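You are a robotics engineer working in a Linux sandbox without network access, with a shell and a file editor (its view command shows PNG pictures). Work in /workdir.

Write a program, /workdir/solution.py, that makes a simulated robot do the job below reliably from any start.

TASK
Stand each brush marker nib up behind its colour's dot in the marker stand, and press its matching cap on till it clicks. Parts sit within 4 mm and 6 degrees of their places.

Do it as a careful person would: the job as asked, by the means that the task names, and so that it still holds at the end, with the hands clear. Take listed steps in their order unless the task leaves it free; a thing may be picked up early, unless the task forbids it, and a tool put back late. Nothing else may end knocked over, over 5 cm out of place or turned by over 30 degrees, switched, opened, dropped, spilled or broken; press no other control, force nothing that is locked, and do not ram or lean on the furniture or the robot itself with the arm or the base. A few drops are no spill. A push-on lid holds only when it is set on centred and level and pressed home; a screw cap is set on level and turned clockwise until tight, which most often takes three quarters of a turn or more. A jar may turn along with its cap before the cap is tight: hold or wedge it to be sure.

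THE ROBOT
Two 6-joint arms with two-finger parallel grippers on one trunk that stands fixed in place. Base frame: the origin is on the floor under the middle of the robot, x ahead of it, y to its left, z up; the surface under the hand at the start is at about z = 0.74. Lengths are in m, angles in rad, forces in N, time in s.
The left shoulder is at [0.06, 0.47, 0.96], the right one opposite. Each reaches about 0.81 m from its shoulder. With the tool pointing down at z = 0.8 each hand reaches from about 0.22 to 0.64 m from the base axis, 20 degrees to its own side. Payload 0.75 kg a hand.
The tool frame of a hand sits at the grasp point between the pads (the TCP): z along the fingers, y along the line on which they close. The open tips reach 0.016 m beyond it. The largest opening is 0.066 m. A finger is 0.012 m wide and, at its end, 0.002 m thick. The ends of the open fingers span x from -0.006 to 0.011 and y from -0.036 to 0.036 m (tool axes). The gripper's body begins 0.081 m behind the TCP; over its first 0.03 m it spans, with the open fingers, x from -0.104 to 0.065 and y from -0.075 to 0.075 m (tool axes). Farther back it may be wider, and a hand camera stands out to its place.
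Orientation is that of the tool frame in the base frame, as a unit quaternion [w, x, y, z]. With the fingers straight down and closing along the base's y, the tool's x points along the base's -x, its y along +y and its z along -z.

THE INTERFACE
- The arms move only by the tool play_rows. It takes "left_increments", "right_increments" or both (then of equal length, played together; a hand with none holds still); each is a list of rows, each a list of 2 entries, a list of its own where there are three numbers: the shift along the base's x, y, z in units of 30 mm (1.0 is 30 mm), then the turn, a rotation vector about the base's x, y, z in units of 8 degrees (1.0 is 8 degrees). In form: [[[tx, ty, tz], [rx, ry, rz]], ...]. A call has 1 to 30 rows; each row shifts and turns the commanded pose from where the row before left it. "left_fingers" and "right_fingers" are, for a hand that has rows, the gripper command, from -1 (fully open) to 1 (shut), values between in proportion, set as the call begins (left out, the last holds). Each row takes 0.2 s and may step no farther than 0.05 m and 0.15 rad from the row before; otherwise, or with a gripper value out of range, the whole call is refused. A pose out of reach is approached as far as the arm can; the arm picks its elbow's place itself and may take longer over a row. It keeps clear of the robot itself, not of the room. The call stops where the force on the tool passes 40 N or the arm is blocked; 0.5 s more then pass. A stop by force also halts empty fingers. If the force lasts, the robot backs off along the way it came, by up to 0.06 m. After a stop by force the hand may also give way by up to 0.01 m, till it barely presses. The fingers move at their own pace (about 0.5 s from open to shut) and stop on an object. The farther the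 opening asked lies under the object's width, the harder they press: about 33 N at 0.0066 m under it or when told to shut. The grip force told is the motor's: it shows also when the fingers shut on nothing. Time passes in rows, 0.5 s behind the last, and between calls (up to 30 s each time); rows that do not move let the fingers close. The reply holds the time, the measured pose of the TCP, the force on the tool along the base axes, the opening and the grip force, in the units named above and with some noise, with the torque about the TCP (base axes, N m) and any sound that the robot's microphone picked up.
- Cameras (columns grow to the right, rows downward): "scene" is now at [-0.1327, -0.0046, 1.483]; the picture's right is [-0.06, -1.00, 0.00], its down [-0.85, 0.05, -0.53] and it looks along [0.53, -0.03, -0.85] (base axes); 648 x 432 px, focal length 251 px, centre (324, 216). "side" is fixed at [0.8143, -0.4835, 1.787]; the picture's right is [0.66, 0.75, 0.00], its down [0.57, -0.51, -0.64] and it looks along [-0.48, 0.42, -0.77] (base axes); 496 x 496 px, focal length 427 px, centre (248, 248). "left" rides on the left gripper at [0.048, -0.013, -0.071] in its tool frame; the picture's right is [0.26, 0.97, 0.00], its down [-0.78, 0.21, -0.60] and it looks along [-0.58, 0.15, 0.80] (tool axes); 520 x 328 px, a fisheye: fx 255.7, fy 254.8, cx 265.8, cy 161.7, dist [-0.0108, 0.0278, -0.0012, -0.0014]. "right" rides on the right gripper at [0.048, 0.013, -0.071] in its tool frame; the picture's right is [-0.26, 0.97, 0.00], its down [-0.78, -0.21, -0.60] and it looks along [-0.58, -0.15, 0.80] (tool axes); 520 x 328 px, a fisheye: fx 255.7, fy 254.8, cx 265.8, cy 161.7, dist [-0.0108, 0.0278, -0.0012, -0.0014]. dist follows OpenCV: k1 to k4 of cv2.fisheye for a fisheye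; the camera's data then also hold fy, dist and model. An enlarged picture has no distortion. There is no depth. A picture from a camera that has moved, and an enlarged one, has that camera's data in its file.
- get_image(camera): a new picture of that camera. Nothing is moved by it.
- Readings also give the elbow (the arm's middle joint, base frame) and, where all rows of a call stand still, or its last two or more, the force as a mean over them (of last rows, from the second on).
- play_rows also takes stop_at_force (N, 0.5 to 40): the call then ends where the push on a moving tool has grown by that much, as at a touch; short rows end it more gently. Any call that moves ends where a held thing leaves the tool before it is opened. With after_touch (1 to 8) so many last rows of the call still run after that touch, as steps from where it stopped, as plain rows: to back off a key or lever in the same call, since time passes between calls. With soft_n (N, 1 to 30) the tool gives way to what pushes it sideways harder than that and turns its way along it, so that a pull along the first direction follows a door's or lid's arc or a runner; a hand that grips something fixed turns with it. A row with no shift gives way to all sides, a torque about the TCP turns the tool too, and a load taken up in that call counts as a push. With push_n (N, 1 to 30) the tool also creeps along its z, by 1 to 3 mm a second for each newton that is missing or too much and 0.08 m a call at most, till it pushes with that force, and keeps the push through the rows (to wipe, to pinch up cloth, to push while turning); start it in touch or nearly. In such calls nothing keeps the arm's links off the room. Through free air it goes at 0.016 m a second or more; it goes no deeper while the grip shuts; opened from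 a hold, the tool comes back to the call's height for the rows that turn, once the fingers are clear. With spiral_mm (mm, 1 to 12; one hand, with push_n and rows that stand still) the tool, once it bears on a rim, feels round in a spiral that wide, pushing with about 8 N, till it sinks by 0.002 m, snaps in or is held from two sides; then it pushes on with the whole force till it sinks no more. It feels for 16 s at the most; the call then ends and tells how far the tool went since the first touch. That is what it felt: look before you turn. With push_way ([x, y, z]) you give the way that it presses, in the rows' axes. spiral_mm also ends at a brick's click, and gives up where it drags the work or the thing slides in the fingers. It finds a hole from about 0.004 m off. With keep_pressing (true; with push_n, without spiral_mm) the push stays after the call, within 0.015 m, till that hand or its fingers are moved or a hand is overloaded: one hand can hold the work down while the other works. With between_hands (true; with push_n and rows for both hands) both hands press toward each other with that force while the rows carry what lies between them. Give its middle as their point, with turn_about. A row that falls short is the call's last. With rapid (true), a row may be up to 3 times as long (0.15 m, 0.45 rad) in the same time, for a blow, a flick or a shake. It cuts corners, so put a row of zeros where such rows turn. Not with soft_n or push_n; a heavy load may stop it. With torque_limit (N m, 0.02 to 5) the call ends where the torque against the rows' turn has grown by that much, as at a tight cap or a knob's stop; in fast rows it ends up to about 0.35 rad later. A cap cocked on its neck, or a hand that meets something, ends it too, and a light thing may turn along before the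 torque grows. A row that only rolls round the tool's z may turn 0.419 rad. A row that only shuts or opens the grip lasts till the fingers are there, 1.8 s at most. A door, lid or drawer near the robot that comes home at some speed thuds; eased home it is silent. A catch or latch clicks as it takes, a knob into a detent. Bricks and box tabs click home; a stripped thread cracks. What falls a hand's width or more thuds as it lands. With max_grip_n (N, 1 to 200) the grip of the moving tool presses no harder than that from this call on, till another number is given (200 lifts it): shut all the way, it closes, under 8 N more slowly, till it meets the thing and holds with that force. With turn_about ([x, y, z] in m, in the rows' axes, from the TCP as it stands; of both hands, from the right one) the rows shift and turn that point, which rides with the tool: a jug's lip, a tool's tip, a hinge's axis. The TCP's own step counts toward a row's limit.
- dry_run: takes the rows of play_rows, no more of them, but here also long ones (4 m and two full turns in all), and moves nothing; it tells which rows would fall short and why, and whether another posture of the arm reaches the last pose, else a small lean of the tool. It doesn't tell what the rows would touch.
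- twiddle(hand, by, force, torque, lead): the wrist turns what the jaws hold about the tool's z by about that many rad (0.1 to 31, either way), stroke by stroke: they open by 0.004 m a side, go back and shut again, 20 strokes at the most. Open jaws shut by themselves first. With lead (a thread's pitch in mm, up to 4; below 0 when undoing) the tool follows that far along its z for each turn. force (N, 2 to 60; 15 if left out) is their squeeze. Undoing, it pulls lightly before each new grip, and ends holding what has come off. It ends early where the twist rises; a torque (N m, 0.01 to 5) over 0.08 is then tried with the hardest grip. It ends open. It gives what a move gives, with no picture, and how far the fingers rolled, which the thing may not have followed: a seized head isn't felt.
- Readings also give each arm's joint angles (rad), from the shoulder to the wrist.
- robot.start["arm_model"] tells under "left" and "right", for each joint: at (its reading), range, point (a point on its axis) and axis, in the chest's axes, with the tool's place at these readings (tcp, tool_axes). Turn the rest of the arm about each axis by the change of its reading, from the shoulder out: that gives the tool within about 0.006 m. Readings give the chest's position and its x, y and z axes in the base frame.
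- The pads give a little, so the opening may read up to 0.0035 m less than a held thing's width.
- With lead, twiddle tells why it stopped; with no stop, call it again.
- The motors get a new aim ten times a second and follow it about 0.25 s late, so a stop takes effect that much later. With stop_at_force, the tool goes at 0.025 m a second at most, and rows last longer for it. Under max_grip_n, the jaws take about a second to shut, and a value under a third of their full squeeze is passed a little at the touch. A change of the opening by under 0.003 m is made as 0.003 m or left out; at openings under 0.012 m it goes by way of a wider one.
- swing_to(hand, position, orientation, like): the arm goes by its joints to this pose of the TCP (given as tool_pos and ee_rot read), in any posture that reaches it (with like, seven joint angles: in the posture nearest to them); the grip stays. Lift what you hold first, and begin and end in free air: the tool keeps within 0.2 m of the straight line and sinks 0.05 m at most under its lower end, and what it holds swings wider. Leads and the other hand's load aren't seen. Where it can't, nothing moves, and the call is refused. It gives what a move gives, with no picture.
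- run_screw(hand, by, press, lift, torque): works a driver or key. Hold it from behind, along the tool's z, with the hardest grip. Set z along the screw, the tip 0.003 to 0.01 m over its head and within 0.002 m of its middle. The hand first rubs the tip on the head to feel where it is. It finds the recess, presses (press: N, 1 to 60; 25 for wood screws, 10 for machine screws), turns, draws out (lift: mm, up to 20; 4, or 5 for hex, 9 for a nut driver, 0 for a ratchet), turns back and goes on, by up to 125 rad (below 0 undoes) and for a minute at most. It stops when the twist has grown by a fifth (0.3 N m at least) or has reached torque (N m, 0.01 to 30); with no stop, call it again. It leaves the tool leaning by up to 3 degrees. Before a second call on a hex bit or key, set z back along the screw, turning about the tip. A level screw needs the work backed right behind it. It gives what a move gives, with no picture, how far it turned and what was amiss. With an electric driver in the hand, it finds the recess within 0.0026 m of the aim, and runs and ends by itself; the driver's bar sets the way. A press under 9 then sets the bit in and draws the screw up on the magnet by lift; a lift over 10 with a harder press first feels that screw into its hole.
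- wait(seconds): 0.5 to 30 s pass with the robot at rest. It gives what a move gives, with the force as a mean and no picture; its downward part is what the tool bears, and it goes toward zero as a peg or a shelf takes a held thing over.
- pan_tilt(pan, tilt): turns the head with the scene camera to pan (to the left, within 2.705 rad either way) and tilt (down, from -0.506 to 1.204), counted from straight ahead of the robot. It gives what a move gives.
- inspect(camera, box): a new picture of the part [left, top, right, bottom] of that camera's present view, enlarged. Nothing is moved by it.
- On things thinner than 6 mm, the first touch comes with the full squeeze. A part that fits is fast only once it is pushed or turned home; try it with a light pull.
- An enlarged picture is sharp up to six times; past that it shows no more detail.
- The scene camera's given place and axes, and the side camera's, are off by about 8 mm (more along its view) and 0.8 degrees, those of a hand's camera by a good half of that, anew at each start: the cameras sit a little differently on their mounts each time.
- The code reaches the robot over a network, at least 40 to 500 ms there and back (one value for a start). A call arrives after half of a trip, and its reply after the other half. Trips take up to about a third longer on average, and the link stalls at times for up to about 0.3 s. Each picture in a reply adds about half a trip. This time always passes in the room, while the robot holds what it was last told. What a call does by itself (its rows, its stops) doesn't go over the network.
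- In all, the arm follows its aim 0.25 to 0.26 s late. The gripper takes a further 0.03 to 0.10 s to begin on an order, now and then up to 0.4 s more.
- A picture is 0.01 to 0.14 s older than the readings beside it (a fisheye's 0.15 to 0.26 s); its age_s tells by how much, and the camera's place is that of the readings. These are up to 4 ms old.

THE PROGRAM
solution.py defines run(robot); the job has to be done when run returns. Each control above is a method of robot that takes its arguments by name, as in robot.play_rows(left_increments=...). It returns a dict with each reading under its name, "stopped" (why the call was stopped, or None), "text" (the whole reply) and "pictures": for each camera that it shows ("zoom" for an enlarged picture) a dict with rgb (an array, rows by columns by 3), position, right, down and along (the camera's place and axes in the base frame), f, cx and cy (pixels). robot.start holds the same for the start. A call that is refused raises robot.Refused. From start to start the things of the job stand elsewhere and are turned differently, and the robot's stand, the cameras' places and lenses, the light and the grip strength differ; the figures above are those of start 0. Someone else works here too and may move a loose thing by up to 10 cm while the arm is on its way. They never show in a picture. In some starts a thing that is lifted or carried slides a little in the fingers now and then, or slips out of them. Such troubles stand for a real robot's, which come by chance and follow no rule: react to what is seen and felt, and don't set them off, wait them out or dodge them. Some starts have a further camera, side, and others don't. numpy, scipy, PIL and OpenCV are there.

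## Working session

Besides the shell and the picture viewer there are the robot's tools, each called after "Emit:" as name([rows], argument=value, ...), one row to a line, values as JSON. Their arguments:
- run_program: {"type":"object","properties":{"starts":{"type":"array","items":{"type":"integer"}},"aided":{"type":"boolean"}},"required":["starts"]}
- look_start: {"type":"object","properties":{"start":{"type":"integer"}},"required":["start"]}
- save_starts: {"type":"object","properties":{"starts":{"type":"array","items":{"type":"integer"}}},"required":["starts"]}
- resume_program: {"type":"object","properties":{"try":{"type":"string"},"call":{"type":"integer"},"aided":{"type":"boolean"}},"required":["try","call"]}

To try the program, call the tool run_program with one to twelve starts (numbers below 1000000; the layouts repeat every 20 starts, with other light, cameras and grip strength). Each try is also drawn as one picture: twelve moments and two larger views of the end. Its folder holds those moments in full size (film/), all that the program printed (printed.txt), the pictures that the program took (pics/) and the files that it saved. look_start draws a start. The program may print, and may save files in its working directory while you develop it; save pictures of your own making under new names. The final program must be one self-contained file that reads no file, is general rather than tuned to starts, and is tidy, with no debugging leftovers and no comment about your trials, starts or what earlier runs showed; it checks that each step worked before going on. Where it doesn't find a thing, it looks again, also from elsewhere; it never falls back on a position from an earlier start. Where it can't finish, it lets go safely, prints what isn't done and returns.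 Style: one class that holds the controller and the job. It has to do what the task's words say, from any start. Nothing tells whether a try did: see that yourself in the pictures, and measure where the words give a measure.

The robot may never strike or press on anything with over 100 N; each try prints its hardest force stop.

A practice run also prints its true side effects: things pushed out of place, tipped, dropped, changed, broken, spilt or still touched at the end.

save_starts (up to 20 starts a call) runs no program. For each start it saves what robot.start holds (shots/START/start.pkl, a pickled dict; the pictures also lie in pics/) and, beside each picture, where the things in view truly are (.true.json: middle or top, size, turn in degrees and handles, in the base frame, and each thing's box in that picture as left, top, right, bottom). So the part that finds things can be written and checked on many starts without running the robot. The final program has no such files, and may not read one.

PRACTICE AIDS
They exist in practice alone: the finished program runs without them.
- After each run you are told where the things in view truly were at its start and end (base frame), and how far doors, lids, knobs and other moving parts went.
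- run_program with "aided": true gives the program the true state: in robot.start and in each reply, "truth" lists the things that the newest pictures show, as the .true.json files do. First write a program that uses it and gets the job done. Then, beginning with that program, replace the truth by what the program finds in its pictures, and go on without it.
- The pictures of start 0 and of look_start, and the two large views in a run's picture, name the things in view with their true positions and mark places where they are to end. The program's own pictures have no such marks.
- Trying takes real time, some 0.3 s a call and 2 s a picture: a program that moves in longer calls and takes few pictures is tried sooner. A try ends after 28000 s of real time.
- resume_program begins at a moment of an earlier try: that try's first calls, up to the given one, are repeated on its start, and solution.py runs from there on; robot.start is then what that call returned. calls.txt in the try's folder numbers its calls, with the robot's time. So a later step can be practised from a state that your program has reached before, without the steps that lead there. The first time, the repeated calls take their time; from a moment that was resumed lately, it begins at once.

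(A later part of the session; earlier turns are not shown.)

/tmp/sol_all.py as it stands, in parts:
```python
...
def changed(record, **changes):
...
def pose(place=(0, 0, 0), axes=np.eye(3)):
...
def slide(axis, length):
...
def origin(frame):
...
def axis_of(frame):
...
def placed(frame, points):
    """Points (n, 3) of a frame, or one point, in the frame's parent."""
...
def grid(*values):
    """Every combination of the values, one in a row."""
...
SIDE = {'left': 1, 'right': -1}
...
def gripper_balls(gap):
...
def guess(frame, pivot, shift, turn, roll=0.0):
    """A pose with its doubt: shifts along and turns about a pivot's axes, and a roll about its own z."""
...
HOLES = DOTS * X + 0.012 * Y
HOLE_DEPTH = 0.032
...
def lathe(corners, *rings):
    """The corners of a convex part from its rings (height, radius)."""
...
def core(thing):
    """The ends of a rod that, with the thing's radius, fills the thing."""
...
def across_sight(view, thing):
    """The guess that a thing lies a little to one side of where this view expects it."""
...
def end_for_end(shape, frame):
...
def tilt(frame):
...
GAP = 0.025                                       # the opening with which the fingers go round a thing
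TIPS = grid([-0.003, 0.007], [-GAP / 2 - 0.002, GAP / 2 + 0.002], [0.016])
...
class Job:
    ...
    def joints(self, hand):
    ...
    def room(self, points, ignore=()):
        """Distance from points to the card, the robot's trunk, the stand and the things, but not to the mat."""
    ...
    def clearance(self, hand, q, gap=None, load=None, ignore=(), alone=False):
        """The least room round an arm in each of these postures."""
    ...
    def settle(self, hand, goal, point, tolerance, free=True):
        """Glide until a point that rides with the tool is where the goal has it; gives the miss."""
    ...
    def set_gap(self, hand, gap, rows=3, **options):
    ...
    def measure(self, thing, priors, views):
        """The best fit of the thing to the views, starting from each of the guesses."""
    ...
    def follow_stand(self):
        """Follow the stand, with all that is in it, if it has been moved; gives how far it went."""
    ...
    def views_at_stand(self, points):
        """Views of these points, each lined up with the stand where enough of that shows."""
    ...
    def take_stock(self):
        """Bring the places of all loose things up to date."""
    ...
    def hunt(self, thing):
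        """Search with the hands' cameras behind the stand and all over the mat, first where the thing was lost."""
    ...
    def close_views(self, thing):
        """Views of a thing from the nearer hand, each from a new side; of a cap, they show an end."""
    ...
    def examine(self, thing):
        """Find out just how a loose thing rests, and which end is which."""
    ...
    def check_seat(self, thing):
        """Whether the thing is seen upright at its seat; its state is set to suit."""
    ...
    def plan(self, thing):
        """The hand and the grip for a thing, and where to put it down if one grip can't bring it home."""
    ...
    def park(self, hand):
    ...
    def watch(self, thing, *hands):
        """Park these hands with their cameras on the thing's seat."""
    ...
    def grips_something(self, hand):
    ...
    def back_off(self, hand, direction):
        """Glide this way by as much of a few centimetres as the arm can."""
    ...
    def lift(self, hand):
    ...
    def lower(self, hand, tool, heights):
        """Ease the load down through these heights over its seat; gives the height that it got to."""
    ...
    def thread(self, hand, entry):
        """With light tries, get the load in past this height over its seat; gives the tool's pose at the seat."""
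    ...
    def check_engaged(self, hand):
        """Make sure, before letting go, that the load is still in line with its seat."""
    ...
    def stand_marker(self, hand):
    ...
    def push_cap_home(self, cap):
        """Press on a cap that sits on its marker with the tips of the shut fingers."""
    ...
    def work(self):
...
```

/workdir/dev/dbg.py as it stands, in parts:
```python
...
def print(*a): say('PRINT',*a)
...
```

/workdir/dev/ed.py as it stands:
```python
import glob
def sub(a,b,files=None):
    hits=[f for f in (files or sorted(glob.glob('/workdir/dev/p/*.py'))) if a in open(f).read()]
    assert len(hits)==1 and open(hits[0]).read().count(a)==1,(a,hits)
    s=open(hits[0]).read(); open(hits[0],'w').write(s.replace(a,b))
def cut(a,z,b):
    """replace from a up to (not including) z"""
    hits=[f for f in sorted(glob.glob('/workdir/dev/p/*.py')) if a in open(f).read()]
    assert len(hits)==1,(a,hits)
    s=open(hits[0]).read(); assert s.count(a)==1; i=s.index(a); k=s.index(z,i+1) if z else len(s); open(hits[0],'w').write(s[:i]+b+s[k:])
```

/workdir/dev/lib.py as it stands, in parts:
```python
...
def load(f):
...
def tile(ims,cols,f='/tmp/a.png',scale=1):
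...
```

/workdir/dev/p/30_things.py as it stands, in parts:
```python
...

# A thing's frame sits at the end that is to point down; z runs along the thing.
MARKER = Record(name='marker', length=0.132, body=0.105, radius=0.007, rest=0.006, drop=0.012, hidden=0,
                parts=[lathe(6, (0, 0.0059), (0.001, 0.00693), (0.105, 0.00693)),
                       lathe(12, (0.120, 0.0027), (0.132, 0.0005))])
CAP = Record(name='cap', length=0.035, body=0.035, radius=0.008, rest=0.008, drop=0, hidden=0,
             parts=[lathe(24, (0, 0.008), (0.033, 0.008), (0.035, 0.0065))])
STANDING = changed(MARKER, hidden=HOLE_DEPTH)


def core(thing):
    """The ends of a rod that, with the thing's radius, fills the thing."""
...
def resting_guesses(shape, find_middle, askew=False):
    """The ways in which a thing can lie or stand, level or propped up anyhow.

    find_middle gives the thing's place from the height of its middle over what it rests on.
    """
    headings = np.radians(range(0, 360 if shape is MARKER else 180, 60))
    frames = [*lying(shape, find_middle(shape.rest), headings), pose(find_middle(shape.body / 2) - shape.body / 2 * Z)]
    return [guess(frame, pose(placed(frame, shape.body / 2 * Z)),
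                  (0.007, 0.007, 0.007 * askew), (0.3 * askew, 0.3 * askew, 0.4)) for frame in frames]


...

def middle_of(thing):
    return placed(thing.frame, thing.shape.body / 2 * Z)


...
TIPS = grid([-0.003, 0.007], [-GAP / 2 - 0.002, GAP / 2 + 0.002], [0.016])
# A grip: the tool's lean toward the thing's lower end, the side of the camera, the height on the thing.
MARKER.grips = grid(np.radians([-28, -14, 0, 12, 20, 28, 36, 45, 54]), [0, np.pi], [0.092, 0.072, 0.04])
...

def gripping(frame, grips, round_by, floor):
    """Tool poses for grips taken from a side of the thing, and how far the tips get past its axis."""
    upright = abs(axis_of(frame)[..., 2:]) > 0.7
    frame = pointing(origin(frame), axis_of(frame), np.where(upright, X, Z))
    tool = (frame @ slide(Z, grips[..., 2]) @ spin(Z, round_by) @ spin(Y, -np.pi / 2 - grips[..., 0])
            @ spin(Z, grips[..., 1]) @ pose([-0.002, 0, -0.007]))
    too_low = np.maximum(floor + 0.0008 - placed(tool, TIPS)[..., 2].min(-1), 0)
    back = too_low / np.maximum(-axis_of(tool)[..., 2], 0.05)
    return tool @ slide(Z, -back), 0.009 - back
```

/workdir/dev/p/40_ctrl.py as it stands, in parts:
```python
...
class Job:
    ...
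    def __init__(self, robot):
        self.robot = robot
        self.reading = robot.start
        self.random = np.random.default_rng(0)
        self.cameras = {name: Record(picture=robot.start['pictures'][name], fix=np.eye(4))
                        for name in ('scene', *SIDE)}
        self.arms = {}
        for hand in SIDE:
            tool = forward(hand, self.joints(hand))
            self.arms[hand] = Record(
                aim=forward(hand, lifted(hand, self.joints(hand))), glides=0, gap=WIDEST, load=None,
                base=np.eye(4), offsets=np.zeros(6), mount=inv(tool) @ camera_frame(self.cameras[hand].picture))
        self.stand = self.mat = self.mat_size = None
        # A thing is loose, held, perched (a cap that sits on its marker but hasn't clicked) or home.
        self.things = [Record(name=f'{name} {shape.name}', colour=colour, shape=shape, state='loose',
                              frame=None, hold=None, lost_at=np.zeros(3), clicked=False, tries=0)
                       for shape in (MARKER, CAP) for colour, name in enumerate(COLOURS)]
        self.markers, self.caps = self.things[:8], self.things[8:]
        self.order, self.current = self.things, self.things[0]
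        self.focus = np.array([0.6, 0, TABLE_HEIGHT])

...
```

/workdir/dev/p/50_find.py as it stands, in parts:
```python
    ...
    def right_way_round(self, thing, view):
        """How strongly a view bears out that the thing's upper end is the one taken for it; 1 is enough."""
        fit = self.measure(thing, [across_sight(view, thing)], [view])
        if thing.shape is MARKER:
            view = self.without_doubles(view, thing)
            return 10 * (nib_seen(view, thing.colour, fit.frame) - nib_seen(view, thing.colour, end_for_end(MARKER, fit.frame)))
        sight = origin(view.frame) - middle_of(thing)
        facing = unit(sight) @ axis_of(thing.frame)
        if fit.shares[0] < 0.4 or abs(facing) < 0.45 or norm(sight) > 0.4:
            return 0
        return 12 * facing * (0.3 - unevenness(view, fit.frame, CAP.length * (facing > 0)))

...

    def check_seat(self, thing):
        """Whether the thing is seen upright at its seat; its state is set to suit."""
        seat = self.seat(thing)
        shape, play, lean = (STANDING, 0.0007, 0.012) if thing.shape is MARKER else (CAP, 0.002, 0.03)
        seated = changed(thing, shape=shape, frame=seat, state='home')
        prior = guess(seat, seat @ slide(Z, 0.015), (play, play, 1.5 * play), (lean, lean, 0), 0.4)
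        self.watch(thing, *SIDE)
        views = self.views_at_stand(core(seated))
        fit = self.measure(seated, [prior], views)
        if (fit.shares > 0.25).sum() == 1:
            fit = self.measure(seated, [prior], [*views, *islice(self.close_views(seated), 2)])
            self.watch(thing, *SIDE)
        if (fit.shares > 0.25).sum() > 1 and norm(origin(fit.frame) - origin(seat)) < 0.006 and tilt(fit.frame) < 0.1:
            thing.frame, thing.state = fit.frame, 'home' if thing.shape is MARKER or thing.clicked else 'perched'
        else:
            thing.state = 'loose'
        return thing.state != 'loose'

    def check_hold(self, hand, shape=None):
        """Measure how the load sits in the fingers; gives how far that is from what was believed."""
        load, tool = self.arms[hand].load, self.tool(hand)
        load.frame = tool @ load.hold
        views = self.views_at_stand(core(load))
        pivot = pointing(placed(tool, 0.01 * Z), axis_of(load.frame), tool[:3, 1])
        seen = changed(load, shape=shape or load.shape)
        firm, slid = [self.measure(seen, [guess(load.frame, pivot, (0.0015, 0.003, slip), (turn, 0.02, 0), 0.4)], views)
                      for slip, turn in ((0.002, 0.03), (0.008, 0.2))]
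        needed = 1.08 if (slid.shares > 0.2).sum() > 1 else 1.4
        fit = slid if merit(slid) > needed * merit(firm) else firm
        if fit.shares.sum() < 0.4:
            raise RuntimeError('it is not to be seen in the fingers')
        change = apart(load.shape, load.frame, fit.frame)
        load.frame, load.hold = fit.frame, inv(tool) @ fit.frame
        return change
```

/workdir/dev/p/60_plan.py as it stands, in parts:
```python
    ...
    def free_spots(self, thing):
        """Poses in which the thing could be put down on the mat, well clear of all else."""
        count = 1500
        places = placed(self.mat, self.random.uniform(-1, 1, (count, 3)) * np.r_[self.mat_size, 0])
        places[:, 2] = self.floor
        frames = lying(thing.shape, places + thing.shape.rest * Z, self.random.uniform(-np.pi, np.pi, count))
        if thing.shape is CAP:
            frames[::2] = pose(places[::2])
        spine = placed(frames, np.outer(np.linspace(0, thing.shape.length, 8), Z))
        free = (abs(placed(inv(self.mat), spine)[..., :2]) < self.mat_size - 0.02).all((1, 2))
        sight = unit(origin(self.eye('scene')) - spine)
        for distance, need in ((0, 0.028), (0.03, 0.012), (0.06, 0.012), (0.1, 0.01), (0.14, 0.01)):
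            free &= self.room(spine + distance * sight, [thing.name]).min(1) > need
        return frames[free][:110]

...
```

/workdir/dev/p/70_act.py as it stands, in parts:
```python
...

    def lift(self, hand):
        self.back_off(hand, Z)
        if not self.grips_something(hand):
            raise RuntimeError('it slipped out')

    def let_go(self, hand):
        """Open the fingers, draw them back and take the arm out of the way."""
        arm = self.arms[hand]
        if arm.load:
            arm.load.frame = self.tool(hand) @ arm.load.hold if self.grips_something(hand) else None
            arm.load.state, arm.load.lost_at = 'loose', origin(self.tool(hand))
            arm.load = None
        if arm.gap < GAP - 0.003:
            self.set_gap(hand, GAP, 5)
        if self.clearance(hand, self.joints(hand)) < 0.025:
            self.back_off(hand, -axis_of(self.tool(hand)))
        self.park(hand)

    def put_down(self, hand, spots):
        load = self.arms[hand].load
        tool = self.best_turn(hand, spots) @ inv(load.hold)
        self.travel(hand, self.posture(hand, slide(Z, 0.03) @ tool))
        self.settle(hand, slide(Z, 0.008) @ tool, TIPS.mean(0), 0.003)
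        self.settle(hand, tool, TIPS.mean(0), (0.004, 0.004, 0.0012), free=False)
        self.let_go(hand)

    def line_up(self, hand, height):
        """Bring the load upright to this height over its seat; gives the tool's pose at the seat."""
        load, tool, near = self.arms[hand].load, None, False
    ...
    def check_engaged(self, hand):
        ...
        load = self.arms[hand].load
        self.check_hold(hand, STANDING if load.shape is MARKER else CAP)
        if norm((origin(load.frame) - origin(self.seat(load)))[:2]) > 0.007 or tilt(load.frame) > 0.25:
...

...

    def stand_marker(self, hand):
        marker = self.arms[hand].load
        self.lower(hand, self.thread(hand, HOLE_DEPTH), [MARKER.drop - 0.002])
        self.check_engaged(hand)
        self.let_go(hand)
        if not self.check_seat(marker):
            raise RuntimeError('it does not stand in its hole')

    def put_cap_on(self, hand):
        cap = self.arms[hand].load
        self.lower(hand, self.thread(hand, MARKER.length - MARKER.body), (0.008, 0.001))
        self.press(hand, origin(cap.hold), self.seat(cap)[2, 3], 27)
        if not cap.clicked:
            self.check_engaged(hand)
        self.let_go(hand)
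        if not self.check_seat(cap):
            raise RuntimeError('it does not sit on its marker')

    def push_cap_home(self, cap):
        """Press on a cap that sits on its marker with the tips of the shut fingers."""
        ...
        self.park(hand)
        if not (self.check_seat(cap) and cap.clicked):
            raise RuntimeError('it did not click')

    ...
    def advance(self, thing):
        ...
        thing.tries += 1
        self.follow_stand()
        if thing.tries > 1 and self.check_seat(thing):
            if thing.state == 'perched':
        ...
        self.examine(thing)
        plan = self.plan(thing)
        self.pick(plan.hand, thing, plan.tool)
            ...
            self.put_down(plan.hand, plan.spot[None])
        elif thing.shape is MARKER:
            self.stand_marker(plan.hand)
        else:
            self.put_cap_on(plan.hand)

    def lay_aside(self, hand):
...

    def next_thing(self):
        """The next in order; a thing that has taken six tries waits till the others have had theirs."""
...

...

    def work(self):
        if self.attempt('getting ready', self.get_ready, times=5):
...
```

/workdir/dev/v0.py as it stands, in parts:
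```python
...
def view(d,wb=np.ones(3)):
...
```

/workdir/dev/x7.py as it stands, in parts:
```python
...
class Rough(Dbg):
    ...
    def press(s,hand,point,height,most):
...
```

```bash
cd /workdir; for d in runs/017_start2[1478]*; do echo == $d; grep -B1 -A2 "snap" $d/log.txt | grep -E "press|snap" | cut -c1-150 | head -32; done
```

```text
== runs/017_start21
232/137   press [-0.3 -1.6  1.3] F [-1.7, 2.0, 13.2] gap 0.014 31.2 true [504.  -26.9 882.9] 2 in hand [ 5.7 -0.7 12.5]
234/138   ! {'heard': 'snap'}
234/138   press [-0.7 -0.5  0.1] F [0.3, 0.4, 15.7] gap 0.0137 30.9 true [504.  -25.9 881.9] 1 in hand [ 5.4 -0.4 12.5]
236/139   press [-0.2 -1.6 -0.4] F [2.0, -2.3, 0.4] gap 0.0137 31.0 true [504.  -26.9 882.9] 1 in hand [ 4.7 -0.7 11.2]
359/221   press [ 0.8 -0.6 -0.7] F [1.1, 2.7, 12.3] gap 0.0137 31.1 true [470.  -33.9 882.9] 2 in hand [-1.   0.2 11.6]
360/222   ! {'heard': 'snap'}
360/222   press [ 1.7 -2.7 -1.6] F [1.6, 0.6, 13.5] gap 0.0137 30.6 true [471.  -35.9 881.9] 2 in hand [-1.   0.1 11.8]
362/223   press [ 1.6 -2.7 -1.2] F [0.2, 1.0, 1.1] gap 0.0137 31.1 true [471.  -35.9 882.9] 2 in hand [-0.6  0.1 11.3]
485/308   press [0.4 0.5 0.8] F [1.3, 0.9, 19.0] gap 0.0137 30.9 true [434.  -41.9 883.9] 1 in hand [ 8.5 -0.1 13.2]
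486/309   ! {'heard': 'snap'}
486/309   press [ 0.8  2.6 -1.2] F [0.3, -0.1, 21.1] gap 0.0137 31.2 true [434.  -40.9 882.9] 0 in hand [ 7.6 -1.1 12.6]
488/310   press [-0.1  1.8 -0.1] F [1.4, -1.7, -1.4] gap 0.0137 31.6 true [434.  -40.9 882.9] 0 in hand [ 8.4 -0.2 13.8]
598/392   press [-0.   0.3  1.1] F [-0.2, 1.0, 11.8] gap 0.0144 31.0 true [400.  -50.9 882.9] 1 in hand [-1.1  0.8 14.3]
600/393   ! {'heard': 'snap'}
600/393   press [-1.2  0.  -0.3] F [1.1, 2.5, 14.6] gap 0.0144 31.1 true [399.  -50.9 881.9] 1 in hand [-0.7  0.5 13.9]
602/394   press [-1.7 -0.   0. ] F [-1.0, -0.8, 1.0] gap 0.0144 31.0 true [398.  -50.9 882.9] 1 in hand [-1.   0.4 13.1]
729/482   press [ 1.  -0.   1.4] F [3.8, 1.0, 16.3] gap 0.0144 30.9
730/483   ! {'heard': 'snap'}
730/483   press [ 0.7 -0.9 -1.8] F [5.8, 2.6, 19.3] gap 0.0144 31.0
733/484   press [ 0.5 -0.5 -1.7] F [-4.0, -1.3, -0.3] gap 0.0144 31.1
900/600   press [ 0.4 -1.  -0.8] F [2.9, -0.8, 10.0] gap 0.0137 31.0 true [610.   -2.9 882.9] 1 in hand [ 8.  -0.3 12.4]
901/601   ! {'heard': 'snap'}
901/601   press [-0.  -0.6 -1.3] F [-2.3, 1.6, 13.8] gap 0.0137 30.9 true [609.   -1.9 881.9] 0 in hand [ 8.8 -0.6 11.7]
904/602   press [-0.4 -1.7 -0.9] F [-1.9, 1.6, 2.1] gap 0.0137 31.0 true [610.   -1.9 882.9] 0 in hand [ 8.4  1.1 11.1]
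1015/682   press [-0.4 -0.1  0.6] F [1.8, 1.8, 16.8] gap 0.0144 31.2 true [575.  -10.9 882.9] 1 in hand [ 5.5  0.6 12.5]
1017/683   ! {'heard': 'snap'}
1017/683   press [-0.5 -1.2 -0.7] F [-2.7, -2.7, 17.8] gap 0.0144 30.9 true [574.  -11.9 881.9] 1 in hand [ 5.9  1.1 11.8]
1019/684   press [-0.8 -1.6 -0.2] F [0.0, -0.8, -0.8] gap 0.0144 31.3 true [575.  -11.9 882.9] 1 in hand [ 4.6  0.8 12.2]
1133/763   press [ 1.  -0.1  0.9] F [-0.3, 0.8, 12.4] gap 0.0137 31.1 true [539.  -18.9 882.9] 1 in hand [ 7.6 -0.8 11.8]
1135/764   ! {'heard': 'snap'}
1135/764   press [0.9 0.6 0.1] F [0.9, 0.0, 14.7] gap 0.0137 31.1 true [539.  -17.9 881.9] 0 in hand [ 8.  -0.7 11.7]
1137/765   press [ 0.7  0.6 -0.4] F [0.2, -0.3, -0.5] gap 0.0137 31.0 true [539.  -17.9 882.9] 0 in hand [ 6.8 -0.6 10.8]
== runs/017_start24
409/281   press [ 0.  -0.4  1.7] F [-1.7, 0.7, 13.5] gap 0.014 27.8 true [474.8 125.2 882.8] 1 in hand [-4.7 -0.5 12.3]
410/282   ! {'heard': 'snap'}
410/282   press [ 0.1 -0.1  0.9] F [-0.9, 0.1, 16.0] gap 0.014 28.7 true [474.8 125.2 881.8] 1 in hand [-4.8 -0.4 12.6]
412/283   press [ 0.2 -0.3  1.3] F [0.2, 0.2, -0.3] gap 0.014 27.9 true [474.8 125.2 882.8] 1 in hand [-4.3 -0.4 12.3]
468/325   press [ 0.4 -0.4  0.9] F [-0.8, 0.6, 17.3] gap 0.0138 28.0 true [476.8  91.2 882.8] 1 in hand [ 3.2 -0.4 10.1]
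469/326   ! {'heard': 'snap'}
469/326   press [ 0.3  0.6 -0.1] F [-1.5, 1.9, 19.6] gap 0.0138 27.8 true [475.8  92.2 881.8] 1 in hand [ 3.3 -0.4  9.2]
471/327   press [0.3 0.8 0.1] F [0.2, 0.0, 0.4] gap 0.0138 28.0 true [476.8  92.2 882.8] 1 in hand [ 4.1 -0.2 10.2]
537/379   press [0.4 1.2 1.9] F [0.4, 3.0, 16.8] gap 0.0143 27.9 true [477.8  54.2 882.8] 1 in hand [-3.5  0.5 14.2]
538/380   ! {'heard': 'snap'}
538/380   press [-0.3  0.6 -0.4] F [2.2, 4.2, 18.1] gap 0.0143 28.3 true [476.8  54.2 881.8] 1 in hand [-2.4 -0.  13.3]
541/381   press [-1.   0.8  0.9] F [-1.9, -4.3, 1.0] gap 0.0143 27.6 true [476.8  54.2 882.8] 1 in hand [-2.4  0.2 14. ]
593/420   press [-0.1  0.2  1.3] F [-0.5, 0.6, 8.5] gap 0.0145 28.0 true [476.8  19.2 883.8] 1 in hand [ 2.1 -0.1 12.6]
594/421   ! {'heard': 'snap'}
594/421   press [-1.2 -0.5  0.1] F [-0.4, -0.5, 10.6] gap 0.0145 28.2 true [475.8  18.2 881.8] 1 in hand [ 2.1 -0.1 13.4]
596/422   press [-1.9 -0.2  2.6] F [-4.2, 2.9, -1.2] gap 0.0145 27.9 true [474.8  19.2 884.8] 1 in hand [ 1.6  0.1 12.6]
851/635   press [0.4 0.8 0.5] F [-0.4, 1.5, 13.6] gap 0.0138 28.2 true [478.8 -17.8 882.8] 0 in hand [ 8.  -0.7 13.6]
852/636   ! {'heard': 'snap'}
852/636   press [-0.6 -0.4  0.8] F [-2.2, 2.6, 16.1] gap 0.0138 28.2 true [477.8 -17.8 881.8] 0 in hand [ 9.1  0.4 14.2]
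854/637   press [-0.5  0.4  0.8] F [0.7, 0.9, -0.2] gap 0.0138 27.7 true [477.8 -16.8 882.8] 0 in hand [ 8.3  0.6 13.5]
905/677   press [1.8 0.7 1.1] F [1.5, 0.5, 12.4] gap 0.0138 28.2 true [478.8 -52.8 882.8] 2 in hand [ 0.8 -1.1 13.4]
906/678   ! {'heard': 'snap'}
906/678   press [ 0.4 -0.3 -0.1] F [-2.7, -2.0, 15.1] gap 0.0138 27.2 true [477.8 -53.8 881.8] 1 in hand [ 0.7 -0.8 13.1]
908/679   press [-0.  -0.6  0.6] F [-5.9, -3.5, -1.5] gap 0.0138 28.0 true [477.8 -53.8 882.8] 1 in hand [ 1.  -0.5 13. ]
966/725   press [-0.4 -1.3  2.2] F [-0.5, 1.8, 15.9] gap 0.0145 28.0 true [476.8 -89.8 882.8] 1 in hand [8.2 0.  9.2]
968/726   ! {'heard': 'snap'}
968/726   press [-1.  -0.6  1.4] F [-2.3, 5.0, 18.4] gap 0.0145 27.9 true [476.8 -89.8 881.8] 1 in hand [ 8.  -0.6  9.8]
970/727   press [-1.3 -0.7  0.7] F [0.4, 0.2, 0.9] gap 0.0145 27.7 true [476.8 -88.8 882.8] 0 in hand [6.6 0.6 8.9]
1027/771   press [ 0.6 -1.7 -1.5] F [-0.4, -0.5, 19.9] gap 0.0136 28.1
1029/772   ! {'heard': 'snap'}
1029/772   press [ 0.4 -2.8 -3. ] F [1.7, 0.9, 22.6] gap 0.0136 28.2
1030/773   press [ 0.1 -2.6 -2.1] F [0.3, 0.0, 0.2] gap 0.0136 27.8
== runs/017_start27
449/284   press [-0.2  0.5  1.4] F [-1.7, -0.1, 16.3] gap 0.0136 24.6 true [526.3  81.6 883.8] 1 in hand [ 7.9  0.4 10.2]
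450/285   ! {'heard': 'snap'}
450/285   press [-0.1 -0.3  0.1] F [0.3, -1.0, 19.5] gap 0.0136 24.0 true [527.3  80.6 882.8] 0 in hand [ 7.2 -0.1 10.7]
453/286   press [ 1.1 -0.9  2. ] F [-3.2, -5.9, -0.9] gap 0.0136 24.3 true [527.3  79.6 883.8] 1 in hand [ 8.7  0.  10.1]
673/419   press [ 1.4 -0.4  1.6] F [-1.1, 1.5, 16.1] gap 0.0139 24.4 true [527.3  43.6 883.8] 1 in hand [-4.9 -0.5  9.1]
674/420   ! {'heard': 'snap'}
674/420   press [ 1.3  0.2 -0.4] F [-0.4, 1.1, 20.1] gap 0.0139 24.2 true [527.3  43.6 882.8] 0 in hand [-3.9  0.   9.2]
676/421   press [ 1.3 -0.1 -0.1] F [0.2, -0.3, -1.2] gap 0.0139 24.2 true [528.3  43.6 883.8] 0 in hand [-3.1 -0.4 10.2]
736/464   press [ 0.5 -0.5  1.2] F [3.7, 1.4, 21.3] gap 0.0139 23.8 true [529.3   8.6 883.8] 5 in hand [-1.9 -0.1 12.5]
738/465   ! {'heard': 'snap'}
738/465   press [-3.1 -0.3  0. ] F [-4.8, -2.0, 23.7] gap 0.0139 24.0 true [525.3   9.6 882.8] 3 in hand [-1.3 -0.8 12.6]
740/466   press [-4.   0.8  0.3] F [3.2, 2.5, -0.3] gap 0.0139 24.1 true [524.3  10.6 883.8] 3 in hand [-1.  -0.8 11.9]
804/514   press [ 0.5 -0.8  0.4] F [1.1, -2.3, 16.1] gap 0.0139 24.1 true [529.3 -29.4 883.8] 0 in hand [ 7.  -0.1 10.5]
805/515   ! {'heard': 'snap'}
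805/515   press [-0.6 -0.9 -0.9] F [0.1, 1.1, 18.1] gap 0.0139 23.9 true [528.3 -29.4 882.8] 0 in hand [ 6.8 -0.  10.3]
807/516   press [ 1.  -0.6  0.6] F [-0.5, -0.1, 1.4] gap 0.0139 24.4 true [529.3 -29.4 883.8] 1 in hand [ 7.5 -0.4 10.2]
1231/787   press [-1.1 -0.5  0.1] F [-0.6, 0.2, 16.1] gap 0.0145 24.5 true [528.3 -64.4 883.8] 1 in hand [ 7.1 -0.7 10.4]
1233/788   ! {'heard': 'snap'}
1233/788   press [-1.1  0.2  0.1] F [-0.8, 3.8, 18.4] gap 0.0145 24.2 true [528.3 -63.4 882.8] 1 in hand [ 7.9 -0.5 10.8]
1235/789   press [-0.1  1.3  0.9] F [-1.6, 4.7, -0.3] gap 0.0145 23.8 true [530.3 -62.4 883.8] 1 in hand [ 7.1 -0.2 11.5]
1293/833   press [0.  0.7 2. ] F [-0.7, 1.1, 19.1] gap 0.0145 24.3 true [531.3 -98.4 883.8] 7 in hand [-0.8 -0.8 11.7]
1294/834   ! {'heard': 'snap'}
1294/834   press [ -5.   -2.7 -11.1] F [-2.9, -1.8, 17.4] gap 0.0136 24.1 true [ 525.3 -102.4  882.8] 5 in hand [ 2.3 -1.  -0.2]
1296/835   press [ -5.2  -2.7 -11.2] F [-1.6, -1.2, 0.2] gap 0.0136 23.9 true [ 525.3 -102.4  883.8] 5 in hand [ 2.6 -0.7 -1.1]
1590/994   press [0.9 2.4 1.6] F [-0.9, -0.8, 10.4] gap 0.0139 24.4 true [ 533.3 -132.4  883.8] 1 in hand [ 8.3  0.6 11.2]
1591/995   ! {'heard': 'snap'}
1591/995   press [ 0.7  1.6 -0.1] F [-1.2, -1.9, 12.8] gap 0.0139 23.5 true [ 533.3 -133.4  882.8] 1 in hand [ 7.7  0.3 10.9]
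1593/996   press [0.5 2.1 0.1] F [0.8, 2.0, -0.8] gap 0.0139 24.0 true [ 533.3 -132.4  883.8] 1 in hand [ 6.9  0.8 10.6]
1649/1039   press [-0.7 -1.5 -0. ] F [-2.9, 0.5, 22.9] gap 0.0136 24.2
1650/1040   ! {'heard': 'snap'}
1650/1040   press [ -4.7  -4.9 -12.2] F [-1.0, 0.0, 22.2] gap 0.0136 23.9
1652/1041   press [ -5.3  -4.9 -11.7] F [1.7, 1.2, 2.0] gap 0.0136 24.0
== runs/017_start28
339/261   press [-0.3  0.1  0.2] F [-0.3, -0.1, 15.0] gap 0.0144 33.2 true [301.4 -88.3 882.7] 1 in hand [ 0.   0.8 12.6]
340/262   ! {'heard': 'snap'}
340/262   press [-1.2 -0.1 -1.3] F [0.9, 0.8, 16.7] gap 0.0144 33.2 true [300.4 -88.3 881.7] 0 in hand [ 0.   0.7 12.1]
342/263   press [-0.4 -0.2 -0.3] F [0.6, 2.0, -0.4] gap 0.0144 32.7 true [301.4 -88.3 882.7] 1 in hand [ 0.2  0.5 12.2]
394/302   press [-0.8  0.7  0.5] F [0.8, 0.8, 10.9] gap 0.0142 32.8 true [337.4 -89.3 882.7] 2 in hand [ 6.  -0.3 12.5]
396/303   ! {'heard': 'snap'}
396/303   press [-0.   0.4  0.1] F [4.1, 3.5, 12.4] gap 0.0142 33.4 true [337.4 -90.3 881.7] 1 in hand [ 5.9  0.5 13.3]
397/304   press [-0.4 -0.   0.3] F [0.2, -0.2, -0.2] gap 0.0142 32.7 true [337.4 -90.3 882.7] 1 in hand [ 5.7  0.  12.5]
446/344   press [0.7 0.4 1. ] F [-1.1, 0.6, 14.1] gap 0.014 33.2 true [373.4 -94.3 882.7] 1 in hand [-6.8 -0.5  7.8]
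447/345   ! {'heard': 'snap'}
447/345   press [0.3 0.7 0.3] F [-1.7, -0.9, 15.9] gap 0.014 33.2 true [373.4 -93.3 881.7] 1 in hand [-7.2 -0.2  8.6]
449/346   press [0.  0.8 0.3] F [-0.1, 0.2, -2.1] gap 0.014 33.2 true [372.4 -93.3 882.7] 1 in hand [-6.1 -0.9  8.5]
509/392   press [ 0.8 -0.6  1.1] F [1.0, -1.7, 18.5] gap 0.0137 32.9 true [410.4 -97.3 882.7] 1 in hand [ 6.8  1.  10.7]
510/393   ! {'heard': 'snap'}
510/393   press [-0.4 -0.8  0.7] F [-0.5, 0.4, 22.9] gap 0.0137 32.6 true [409.4 -97.3 881.7] 1 in hand [ 7.4  1.2 10.4]
513/394   press [ 0.3 -1.7  1.1] F [-2.7, 2.5, -0.4] gap 0.0137 33.1 true [409.4 -97.3 882.7] 1 in hand [6.9 0.3 9.6]
833/637   press [-0.1 -1.5  1.7] F [-1.3, 1.7, 10.2] gap 0.0142 32.9 true [ 445.4 -100.3  882.7] 1 in hand [-5.4 -0.3 13.2]
835/638   ! {'heard': 'snap'}
835/638   press [-0.2 -0.7 -0.9] F [1.8, -2.1, 13.0] gap 0.0142 32.4 true [446.4 -99.3 881.7] 1 in hand [-4.1 -1.3 12.3]
836/639   press [-0.2 -1.1 -0.5] F [2.0, -1.4, -0.7] gap 0.014 32.7 true [445.4 -99.3 882.7] 0 in hand [-3.6 -0.2 11.9]
888/681   press [-2.1  1.6 -0.2] F [2.3, 2.9, 12.4] gap 0.0139 33.1 true [ 480.4 -100.3  882.7] 2 in hand [ 0.8 -0.4 13. ]
890/682   ! {'heard': 'snap'}
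890/682   press [-2.2  2.  -0.9] F [-3.1, -2.5, 12.9] gap 0.0139 33.4 true [ 480.4 -100.3  881.7] 1 in hand [ 0.9  0.1 13.3]
891/683   press [-2.2  2.7 -0.4] F [0.4, -0.2, 0.7] gap 0.0139 33.2 true [479.4 -99.3 881.7] 1 in hand [-0.2 -0.3 13.8]
946/725   press [1.2 0.9 0.2] F [2.1, -0.9, 12.6] gap 0.0135 32.7 true [ 518.4 -103.3  881.7] 1 in hand [-2.5 -0.6 15.1]
948/726   ! {'heard': 'snap'}
948/726   press [ 0.   1.  -0.7] F [2.1, -1.5, 15.7] gap 0.0135 33.4 true [ 517.4 -103.3  881.7] 1 in hand [-1.6 -0.8 14.8]
950/727   press [0.6 0.3 0.2] F [3.3, -3.0, 0.1] gap 0.0135 33.1 true [ 518.4 -103.3  882.7] 1 in hand [-1.7 -1.2 14.3]
1007/770   press [-2.1  1.5 -1.2] F [-3.0, -1.8, 16.8] gap 0.014 32.6
1008/771   ! {'heard': 'snap'}
1008/771   press [-2.1  1.8 -2.4] F [-0.3, 0.3, 19.5] gap 0.0137 33.1
1010/772   press [-2.4  1.4 -1.3] F [-4.0, -3.1, -0.1] gap 0.0137 33.1
```

```bash
cd /workdir; cut -c1-200 dev/x9.py | tail -n +2; sed -n 1,14p dev/lib.py | cut -c1-260; grep -E "^ *(28[3-9]|290)\b" runs/017_start27/calls.txt | cut -c1-700; ls runs/018_start27 runs/019_start27 runs/020_start27; cat runs/020_start27/log.txt | cut -c1-220 | head -30
```

```text
import base64
def run(robot):
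    j=Dbg.__new__(Dbg); vars(j).update(pickle.loads(base64.b64decode(SNAP))); j.robot=Spy(robot); j.reading=robot.start
    for t in j.things: t.shape=MARKER if t.name.endswith('marker') else CAP
    h='right'; cap=j.caps[0]; cap.frame=j.seat(cap); j.focus=origin(cap.frame); a=j.arms[h]; a.gap=.0246; a.aim=forward(h,lifted(h,j.joints(h)))
    def show(tag):
        tr=j.true('yellow cap'); say(tag,(origin(j.tool(h))-origin(cap.frame))*1e3,axis_of(j.tool(h))*100,'clear %.1f'%(j.clearance(h,j.joints(h))*1e3),tr and ((tr.c-origin(cap.frame))*1e3,tr.tilt))
    def pics():
        for n in j.cameras: j.look(n,core(cap),.06)
    pics(); show('start')
    say(robot.start['right_force'],robot.start['right_finger_gap'],robot.start.get('heard'))
import glob as _g, pickle, json, sys, time, glob
exec(compile(''.join(open(f).read() for f in sorted(_g.glob('/workdir/dev/p/*.py'))),'/tmp/sol_all.py','exec'))
open('/tmp/sol_all.py','w').write(''.join(open(f).read() for f in sorted(_g.glob('/workdir/dev/p/*.py'))))
from PIL import Image
np.set_printoptions(precision=4,suppress=True,linewidth=200)
def load(f):
    d=json.load(open(f[:-4]+'.json')); d={k:(np.array(v) if isinstance(v,list) else v) for k,v in d.items()}
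    d['rgb']=np.array(Image.open(f).convert('RGB')); return d
def sv(a,f='/tmp/a.png'): Image.fromarray(np.clip(a,0,255).astype(np.uint8)).save(f)
def tile(ims,cols,f='/tmp/a.png',scale=1):
    ims=[cv2.resize(np.float32(i),None,fx=scale,fy=scale,interpolation=cv2.INTER_AREA) for i in ims]
    h=max(i.shape[0] for i in ims); w=max(i.shape[1] for i in ims); W=np.zeros((h*((len(ims)+cols-1)//cols),w*min(cols,len(ims)),3))
    for k,i in enumerate(ims): W[h*(k//cols):h*(k//cols)+i.shape[0],w*(k%cols):w*(k%cols)+i.shape[1]]=i if i.ndim==3 else i[...,None]
    sv(W,f)
283 447.7 s play_rows
284 449.1 s play_rows
285 450.5 s play_rows
286 453.2 s play_rows
287 455.4 s play_rows
288 457.2 s play_rows
289 463.9 s play_rows
290 465.5 s play_rows
runs/018_start27:
calls.txt
film
film.png
printed.txt
solution.py

runs/019_start27:
calls.txt
film
film.png
log.txt
pics
printed.txt
solution.py

runs/020_start27:
calls.txt
film
film.png
log.txt
pics
printed.txt
solution.py
start [-28.8 -12.7  49.7] [ 76.7  23.2 -59.8] clear 14.6 (array([-21.3,  -4.4,  35.2]), 10)
[4.9, 8.2, -0.9] 0.0246 None
```

```bash
cd /workdir; ls runs/019_start27/pics runs/020_start27/pics | head -40; cat runs/019_start27/log.txt | cut -c1-200; python3 - <<'E'
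exec(open('dev/lib.py').read())
fs=sorted(glob.glob('runs/019_start27/pics/*.png'))[:3]+sorted(glob.glob('runs/020_start27/pics/*.png'))[:3]
print(fs)
ims=[np.array(Image.open(f).convert('RGB')) for f in fs]
ims=[cv2.resize(i,None,fx=420/max(i.shape[:2]),fy=420/max(i.shape[:2]),interpolation=cv2.INTER_AREA) for i in ims]
tile(ims,3)
E
```

```text
runs/019_start27/pics:
328_zoom.json
328_zoom.png
329_zoom.json
329_zoom.png
330_zoom.json
330_zoom.png
332_zoom.json
332_zoom.png
333_zoom.json
333_zoom.png
334_zoom.json
334_zoom.png

runs/020_start27/pics:
329_zoom.json
329_zoom.png
330_zoom.json
330_zoom.png
331_zoom.json
331_zoom.png
start [-2.4 -3.4 29.9] [ 76.9  23.7 -59.4] clear -0.3 (array([ 0.7,  0.6, 18.2]), 0)
back [-30.7 -10.4  48.8] [ 76.9  24.1 -59.3] clear 16.5 (array([ 0.7,  0.6, 18.2]), 0)
[[ 1.   0.9  0.9 -0.9  0.8  1.2]
 [ 1.   0.9  0.8 -0.8  0.9  1.1]
 [-0.6 -0.2  2.1  0.6  1.5 -2. ]]
row [-31.4 -11.   68.2] [ 76.5  23.8 -59.8] clear 27.5 (array([ 0.7,  0.6, 18.2]), 0)
row [ -9.4 -39.3  74.1] [ 76.   19.1 -62.1] clear 28.3 (array([ 0.7,  0.6, 18.2]), 0)
row [  8.5 -69.4  75.7] [ 74.   14.5 -65.7] clear 33.1 (array([ 0.7,  0.6, 18.2]), 0)
row [ 23.7 -99.4  75.9] [ 72.2  10.1 -68.4] clear 37.1 (array([ 0.7,  0.6, 18.2]), 0)
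row [  36.3 -128.9   76.2] [ 69.6   5.7 -71.6] clear 39.6 (array([ 0.7,  0.6, 18.2]), 0)
row [  47.  -161.3   76.6] [ 66.6   1.8 -74.6] clear 52.5 (array([ 0.7,  0.6, 18.2]), 0)
row [  55.  -191.8   77.5] [ 63.6  -1.4 -77.1] clear 73.8 (array([ 0.7,  0.6, 18.2]), 0)
['runs/019_start27/pics/328_zoom.png', 'runs/019_start27/pics/329_zoom.png', 'runs/019_start27/pics/330_zoom.png', 'runs/020_start27/pics/329_zoom.png', 'runs/020_start27/pics/330_zoom.png', 'runs/020_start27/pics/331_zoom.png']
```

View /tmp/a.png

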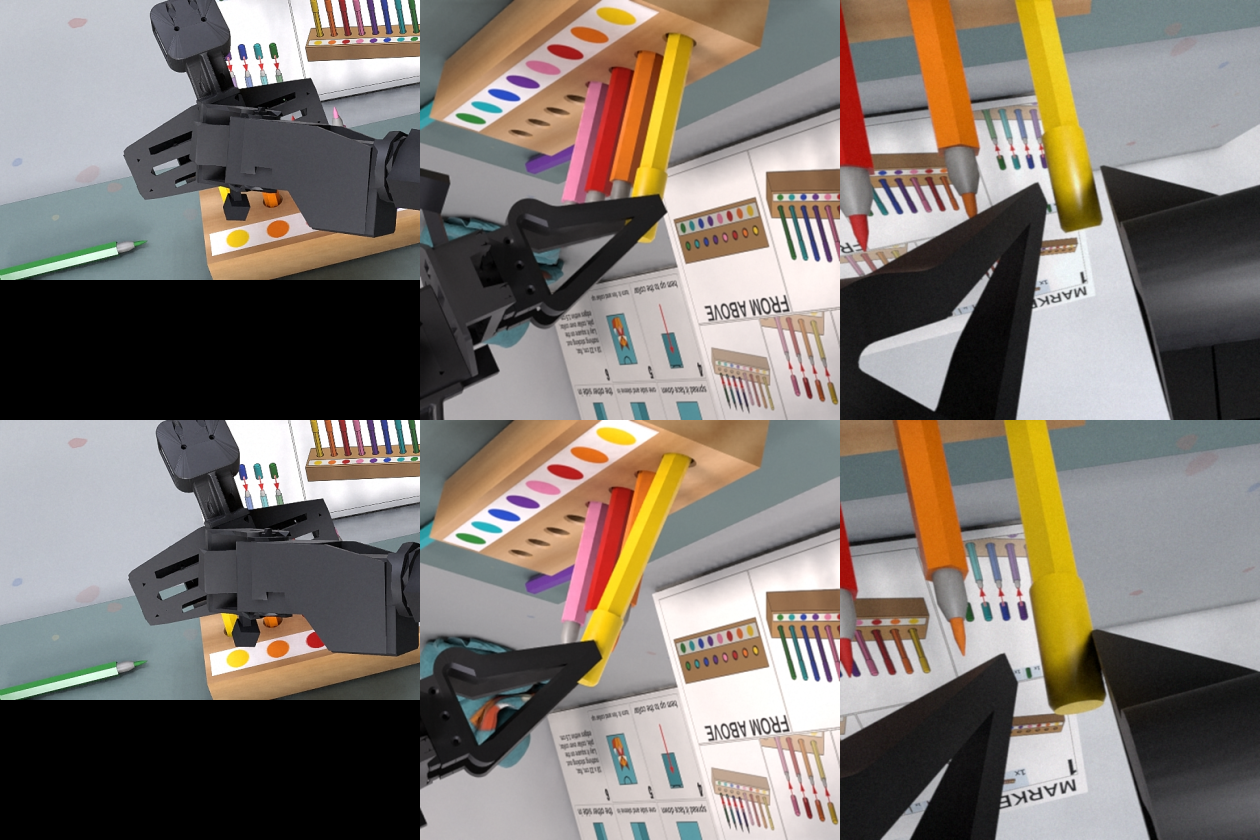

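```bash
cd /workdir; rm dev/x9.py; rm -rf /tmp/p_020; cp -r dev/p /tmp/p_020; python3 - <<'E'
exec(open('dev/ed.py').read())
sub("""STANDING = changed(MARKER, hidden=HOLE_DEPTH)
""","""CAPPED = changed(MARKER, length=0.14, body=0.14, parts=[MARKER.parts[0], CAP.parts[0] + MARKER.body * Z])
STANDING = changed(MARKER, hidden=HOLE_DEPTH)
""")
sub("""# A thing's frame sits at the end that is to point down; z runs along the thing.
MARKER = Record(name='marker', length=0.132, body=0.105, radius=0.007, rest=0.006, drop=0.012, hidden=0,
                parts=[lathe(6, (0, 0.0059), (0.001, 0.00693), (0.105, 0.00693)),
                       lathe(12, (0.120, 0.0027), (0.132, 0.0005))])
CAP = Record(name='cap', length=0.035, body=0.035, radius=0.008, rest=0.008, drop=0, hidden=0,
             parts=[lathe(24, (0, 0.008), (0.033, 0.008), (0.035, 0.0065))])
""","""# A thing's frame sits at the end that is to point down; z runs along the thing.
# A grip: the tool's lean toward that end, the side that its camera is on, the height on the thing.
MARKER = Record(name='marker', length=0.132, body=0.105, radius=0.007, rest=0.006, drop=0.012, hidden=0,
                parts=[lathe(6, (0, 0.0059), (0.001, 0.00693), (0.105, 0.00693)),
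                       lathe(12, (0.120, 0.0027), (0.132, 0.0005))],
                grips=grid(np.radians([-28, -14, 0, 12, 20, 28, 36, 45, 54]), [0, np.pi], [0.092, 0.072, 0.04]))
CAP = Record(name='cap', length=0.035, body=0.035, radius=0.008, rest=0.008, drop=0, hidden=0,
             parts=[lathe(24, (0, 0.008), (0.033, 0.008), (0.035, 0.0065))],
             grips=grid(np.radians([-45, -20, 0, 12, 20, 28, 36, 45, 54, 70, 86]), [0, np.pi], [0.024, 0.016]))
""")
cut("# A grip: the tool's lean toward the thing's lower end","\n\ndef gripping","")
sub("360 if shape is MARKER else 180","180 if shape is CAP else 360")
sub('''def middle_of(thing):''','''def upright_at(frame, seat):
    return frame is not None and norm(origin(frame) - origin(seat)) < 0.006 and tilt(frame) < 0.1


def middle_of(thing):''')
sub("# A thing is loose, held, perched (a cap that sits on its marker but hasn't clicked) or home.",
    "# A thing is loose, held, perched (a cap that hasn't clicked, a marker wedged in its hole) or home.")
sub("""        sight = origin(view.frame) - middle_of(thing)
        facing""","""        if thing.shape is CAPPED:
            reverse = across_sight(view, changed(thing, frame=end_for_end(CAPPED, fit.frame)))
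            return 6 * (fit.shares[0] - self.measure(thing, [reverse], [view]).shares[0])
        sight = origin(view.frame) - middle_of(thing)
        facing""")
cut("    def check_seat(self, thing):","    def check_hold",'''    def fit_at_seat(self, thing, shape, prior):
        """The thing's pose about its seat, or None unless two views show it there."""
        seated = changed(thing, shape=shape, frame=prior.frame, state='home')
        self.watch(thing, *SIDE)
        views = self.views_at_stand(core(seated))
        fit = self.measure(seated, [prior], views)
        if (fit.shares > 0.25).sum() == 1:
            fit = self.measure(seated, [prior], [*views, *islice(self.close_views(seated), 2)])
            self.watch(thing, *SIDE)
        return fit.frame if (fit.shares > 0.25).sum() > 1 else None

    def check_marker(self, marker):
        """See whether a marker stands in its hole, is wedged in it or is gone; gives its state."""
        seat = self.seat(marker)
        halfway, mouth = seat @ slide(Z, [0.015, HOLE_DEPTH])
        standing = guess(seat, halfway, (0.0007, 0.0007, 0.001), (0.012, 0.012, 0), 0.4)
        wedged = guess(halfway, mouth, (0.001, 0.001, 0.007), (0.2, 0.2, 0), 0.4)
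        marker.shape = CAPPED if self.caps[marker.colour].clicked else MARKER
        frame, state = self.fit_at_seat(marker, STANDING, standing), 'home'
        if not upright_at(frame, seat):
            frame = self.fit_at_seat(marker, changed(marker.shape, hidden=HOLE_DEPTH), wedged)
            state = 'loose' if frame is None else 'home' if upright_at(frame, seat) else 'perched'
        marker.frame, marker.state = frame, state
        return state

    def check_cap(self, cap):
        """See whether a cap sits on its marker, and if not, whether that still stands; gives the cap's state."""
        seat = self.seat(cap)
        sitting = guess(seat, seat @ slide(Z, 0.015), (0.002, 0.002, 0.003), (0.03, 0.03, 0))
        cap.frame = self.fit_at_seat(cap, CAP, sitting)
        if upright_at(cap.frame, seat):
            cap.state = 'home' if cap.clicked else 'perched'
        else:
            cap.frame, cap.state = None, 'loose'
            self.check_marker(self.markers[cap.colour])
        return cap.state

''')
sub("""        if thing.shape is MARKER:
            return self.stand @ pose(HOLES[thing.colour] - HOLE_DEPTH * Z)
        return pose(placed(self.markers[thing.colour].frame, MARKER.body * Z))
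""","""        if thing.shape is CAP:
            return pose(placed(self.markers[thing.colour].frame, MARKER.body * Z))
        return self.stand @ pose(HOLES[thing.colour] - HOLE_DEPTH * Z)
""")
cut("    def lift(self, hand):","    def put_down",'''    def lift(self, hand):
        axis = axis_of(self.tool(hand) @ self.arms[hand].load.hold)
        self.back_off(hand, axis if axis[2] > 0.8 else Z)
        if not self.grips_something(hand):
            raise RuntimeError('it slipped out')

    def finger_room(self, tool, gap):
        balls = gripper_balls(gap)
        return (self.room(placed(tool, balls[:, :3])) - balls[:, 3])[balls[:, 3] < 0.01].min()

    def let_go(self, hand, centred=None):
        """Open the fingers evenly round the load, so that no pad drags it, and take the arm out of the way."""
        arm, tool = self.arms[hand], self.tool(hand)
        if centred is not None:
            tool = slide(Z, tool[2, 3] - centred[2, 3]) @ centred
        if arm.load:
            arm.load.frame = tool @ arm.load.hold if self.grips_something(hand) else None
            arm.load.state, arm.load.lost_at = 'loose', origin(tool)
            arm.load = None
        if arm.gap < GAP - 0.003:
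            self.set_gap(hand, max(np.arange(GAP, 0.04, 0.002), key=partial(self.finger_room, tool)), 5)
            if abs(placed(inv(tool), origin(self.tool(hand)))[1]) > 0.0015:
                self.settle(hand, tool, TIPS.mean(0), 0.002)
        if self.clearance(hand, self.joints(hand)) < 0.025:
            self.back_off(hand, -axis_of(tool))
        self.park(hand)

''')
sub("STANDING if load.shape is MARKER else CAP","CAP if load.shape is CAP else STANDING")
cut("    def stand_marker(self, hand):","    def push_cap_home",'''    def stand_marker(self, hand):
        marker, tool = self.arms[hand].load, self.thread(hand, HOLE_DEPTH)
        self.lower(hand, tool, [MARKER.drop - 0.002])
        self.check_engaged(hand)
        self.let_go(hand, tool)
        if self.check_marker(marker) != 'home':
            raise RuntimeError('it does not stand in its hole')

    def put_cap_on(self, hand):
        cap, tool = self.arms[hand].load, self.thread(hand, MARKER.length - MARKER.body)
        self.lower(hand, tool, (0.008, 0.001))
        self.press(hand, origin(cap.hold), self.seat(cap)[2, 3], 27)
        if not cap.clicked:
            self.check_engaged(hand)
        self.let_go(hand, tool)
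        if self.check_cap(cap) == 'loose':
            raise RuntimeError('it does not sit on its marker')

''')
sub("if not (self.check_seat(cap) and cap.clicked):","if self.check_cap(cap) != 'home':")
cut("        if thing.tries > 1 and self.check_seat(thing):","        plan = self.plan(thing)",'''        if thing.tries > 1:
            state = self.check_cap(thing) if thing.shape is CAP else self.check_marker(thing)
            if state == 'perched' and thing.shape is CAP:
                self.push_cap_home(thing)
            if not self.is_due(thing):
                return
        self.take_stock()
        if thing.frame is None:
            self.hunt(thing)
        if thing.state == 'loose':
            self.examine(thing)
''')
sub("""        elif thing.shape is MARKER:
            self.stand_marker(plan.hand)
        else:
            self.put_cap_on(plan.hand)
""","""        elif thing.shape is CAP:
            self.put_cap_on(plan.hand)
        else:
            self.stand_marker(plan.hand)
""")
cut("    def next_thing(self):","    def work(self):",'''    def is_due(self, thing):
        return thing.state != 'home' and (thing.shape is not CAP or self.markers[thing.colour].state == 'home')

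    def next_thing(self):
        """The next in order; a thing that has taken six tries waits till the others have had theirs."""
        waiting = [thing for thing in self.order if self.is_due(thing) and thing.tries < 18]
        return min(waiting, key=lambda thing: thing.tries // 6, default=None)

    def review(self):
        """Look whether all that was brought home is still there."""
        self.follow_stand()
        for cap in self.caps:
            if cap.state == 'home':
                self.check_cap(cap)

''')
E
grep -n "is MARKER\|check_seat" dev/p/*.py; cat dev/x7.py; ls runs/017_start27/s | head -30
```

```text
dev/p/50_find.py:119:        if thing.shape is MARKER:
MAXFAIL=40
class Rough(Dbg):
    """drops things on their way, presses some caps too lightly"""
    def __init__(s,r):
        super().__init__(r); s.rr=np.random.default_rng(int(abs(r.start['pictures']['scene']['rgb'].sum()))); s.dropped=set()
    def play(s,hand,aims,gap=None,**o):
        w=[f.name for f in traceback.extract_stack(limit=7)]; load=s.arms[hand].load
        if load and 'travel' in w and load.name not in s.dropped and len(aims)>4:
            s.dropped.add(load.name)
            if s.rr.random()<.55:
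                k=s.rr.integers(1,len(aims)-1); super().play(hand,aims[:k],gap,**o)
                say(s.t(),'DROP',load.name,k,len(aims),placed(s.tool(hand)@load.hold,load.shape.body/2*Z)*100)
                super().play(hand,aims[k-1:k].repeat(4,0),.022); raise RuntimeError('dropped')
        super().play(hand,aims,gap,**o)
    def press(s,hand,point,height,most):
        super().press(hand,point,height,0 if most==27 and s.rr.random()<.5 else most)
def run(robot):
    j=Rough(robot); t=time.time()
    try: j.work()
    except Exception: say(traceback.format_exc())
    say(j.t(),'END',[(t.name,t.state) for t in j.things if t.state!='home'],'real %.0f cpu %.0f'%(time.time()-t,time.process_time()))
0094_plan.pkl
0132_plan.pkl
0173_plan.pkl
0213_plan.pkl
0251_plan.pkl
0299_fail.pkl
0314_fail.pkl
0335_fail.pkl
0356_fail.pkl
0380_fail.pkl
0391_plan.pkl
0435_plan.pkl
0479_plan.pkl
0528_plan.pkl
0566_plan.pkl
0588_plan.pkl
0625_plan.pkl
0696_plan.pkl
0717_plan.pkl
0757_plan.pkl
0803_plan.pkl
0847_fail.pkl
0868_fail.pkl
0890_fail.pkl
0912_fail.pkl
0912_plan.pkl
0931_fail.pkl
0931_plan.pkl
0952_plan.pkl
0956_fail.pkl
```

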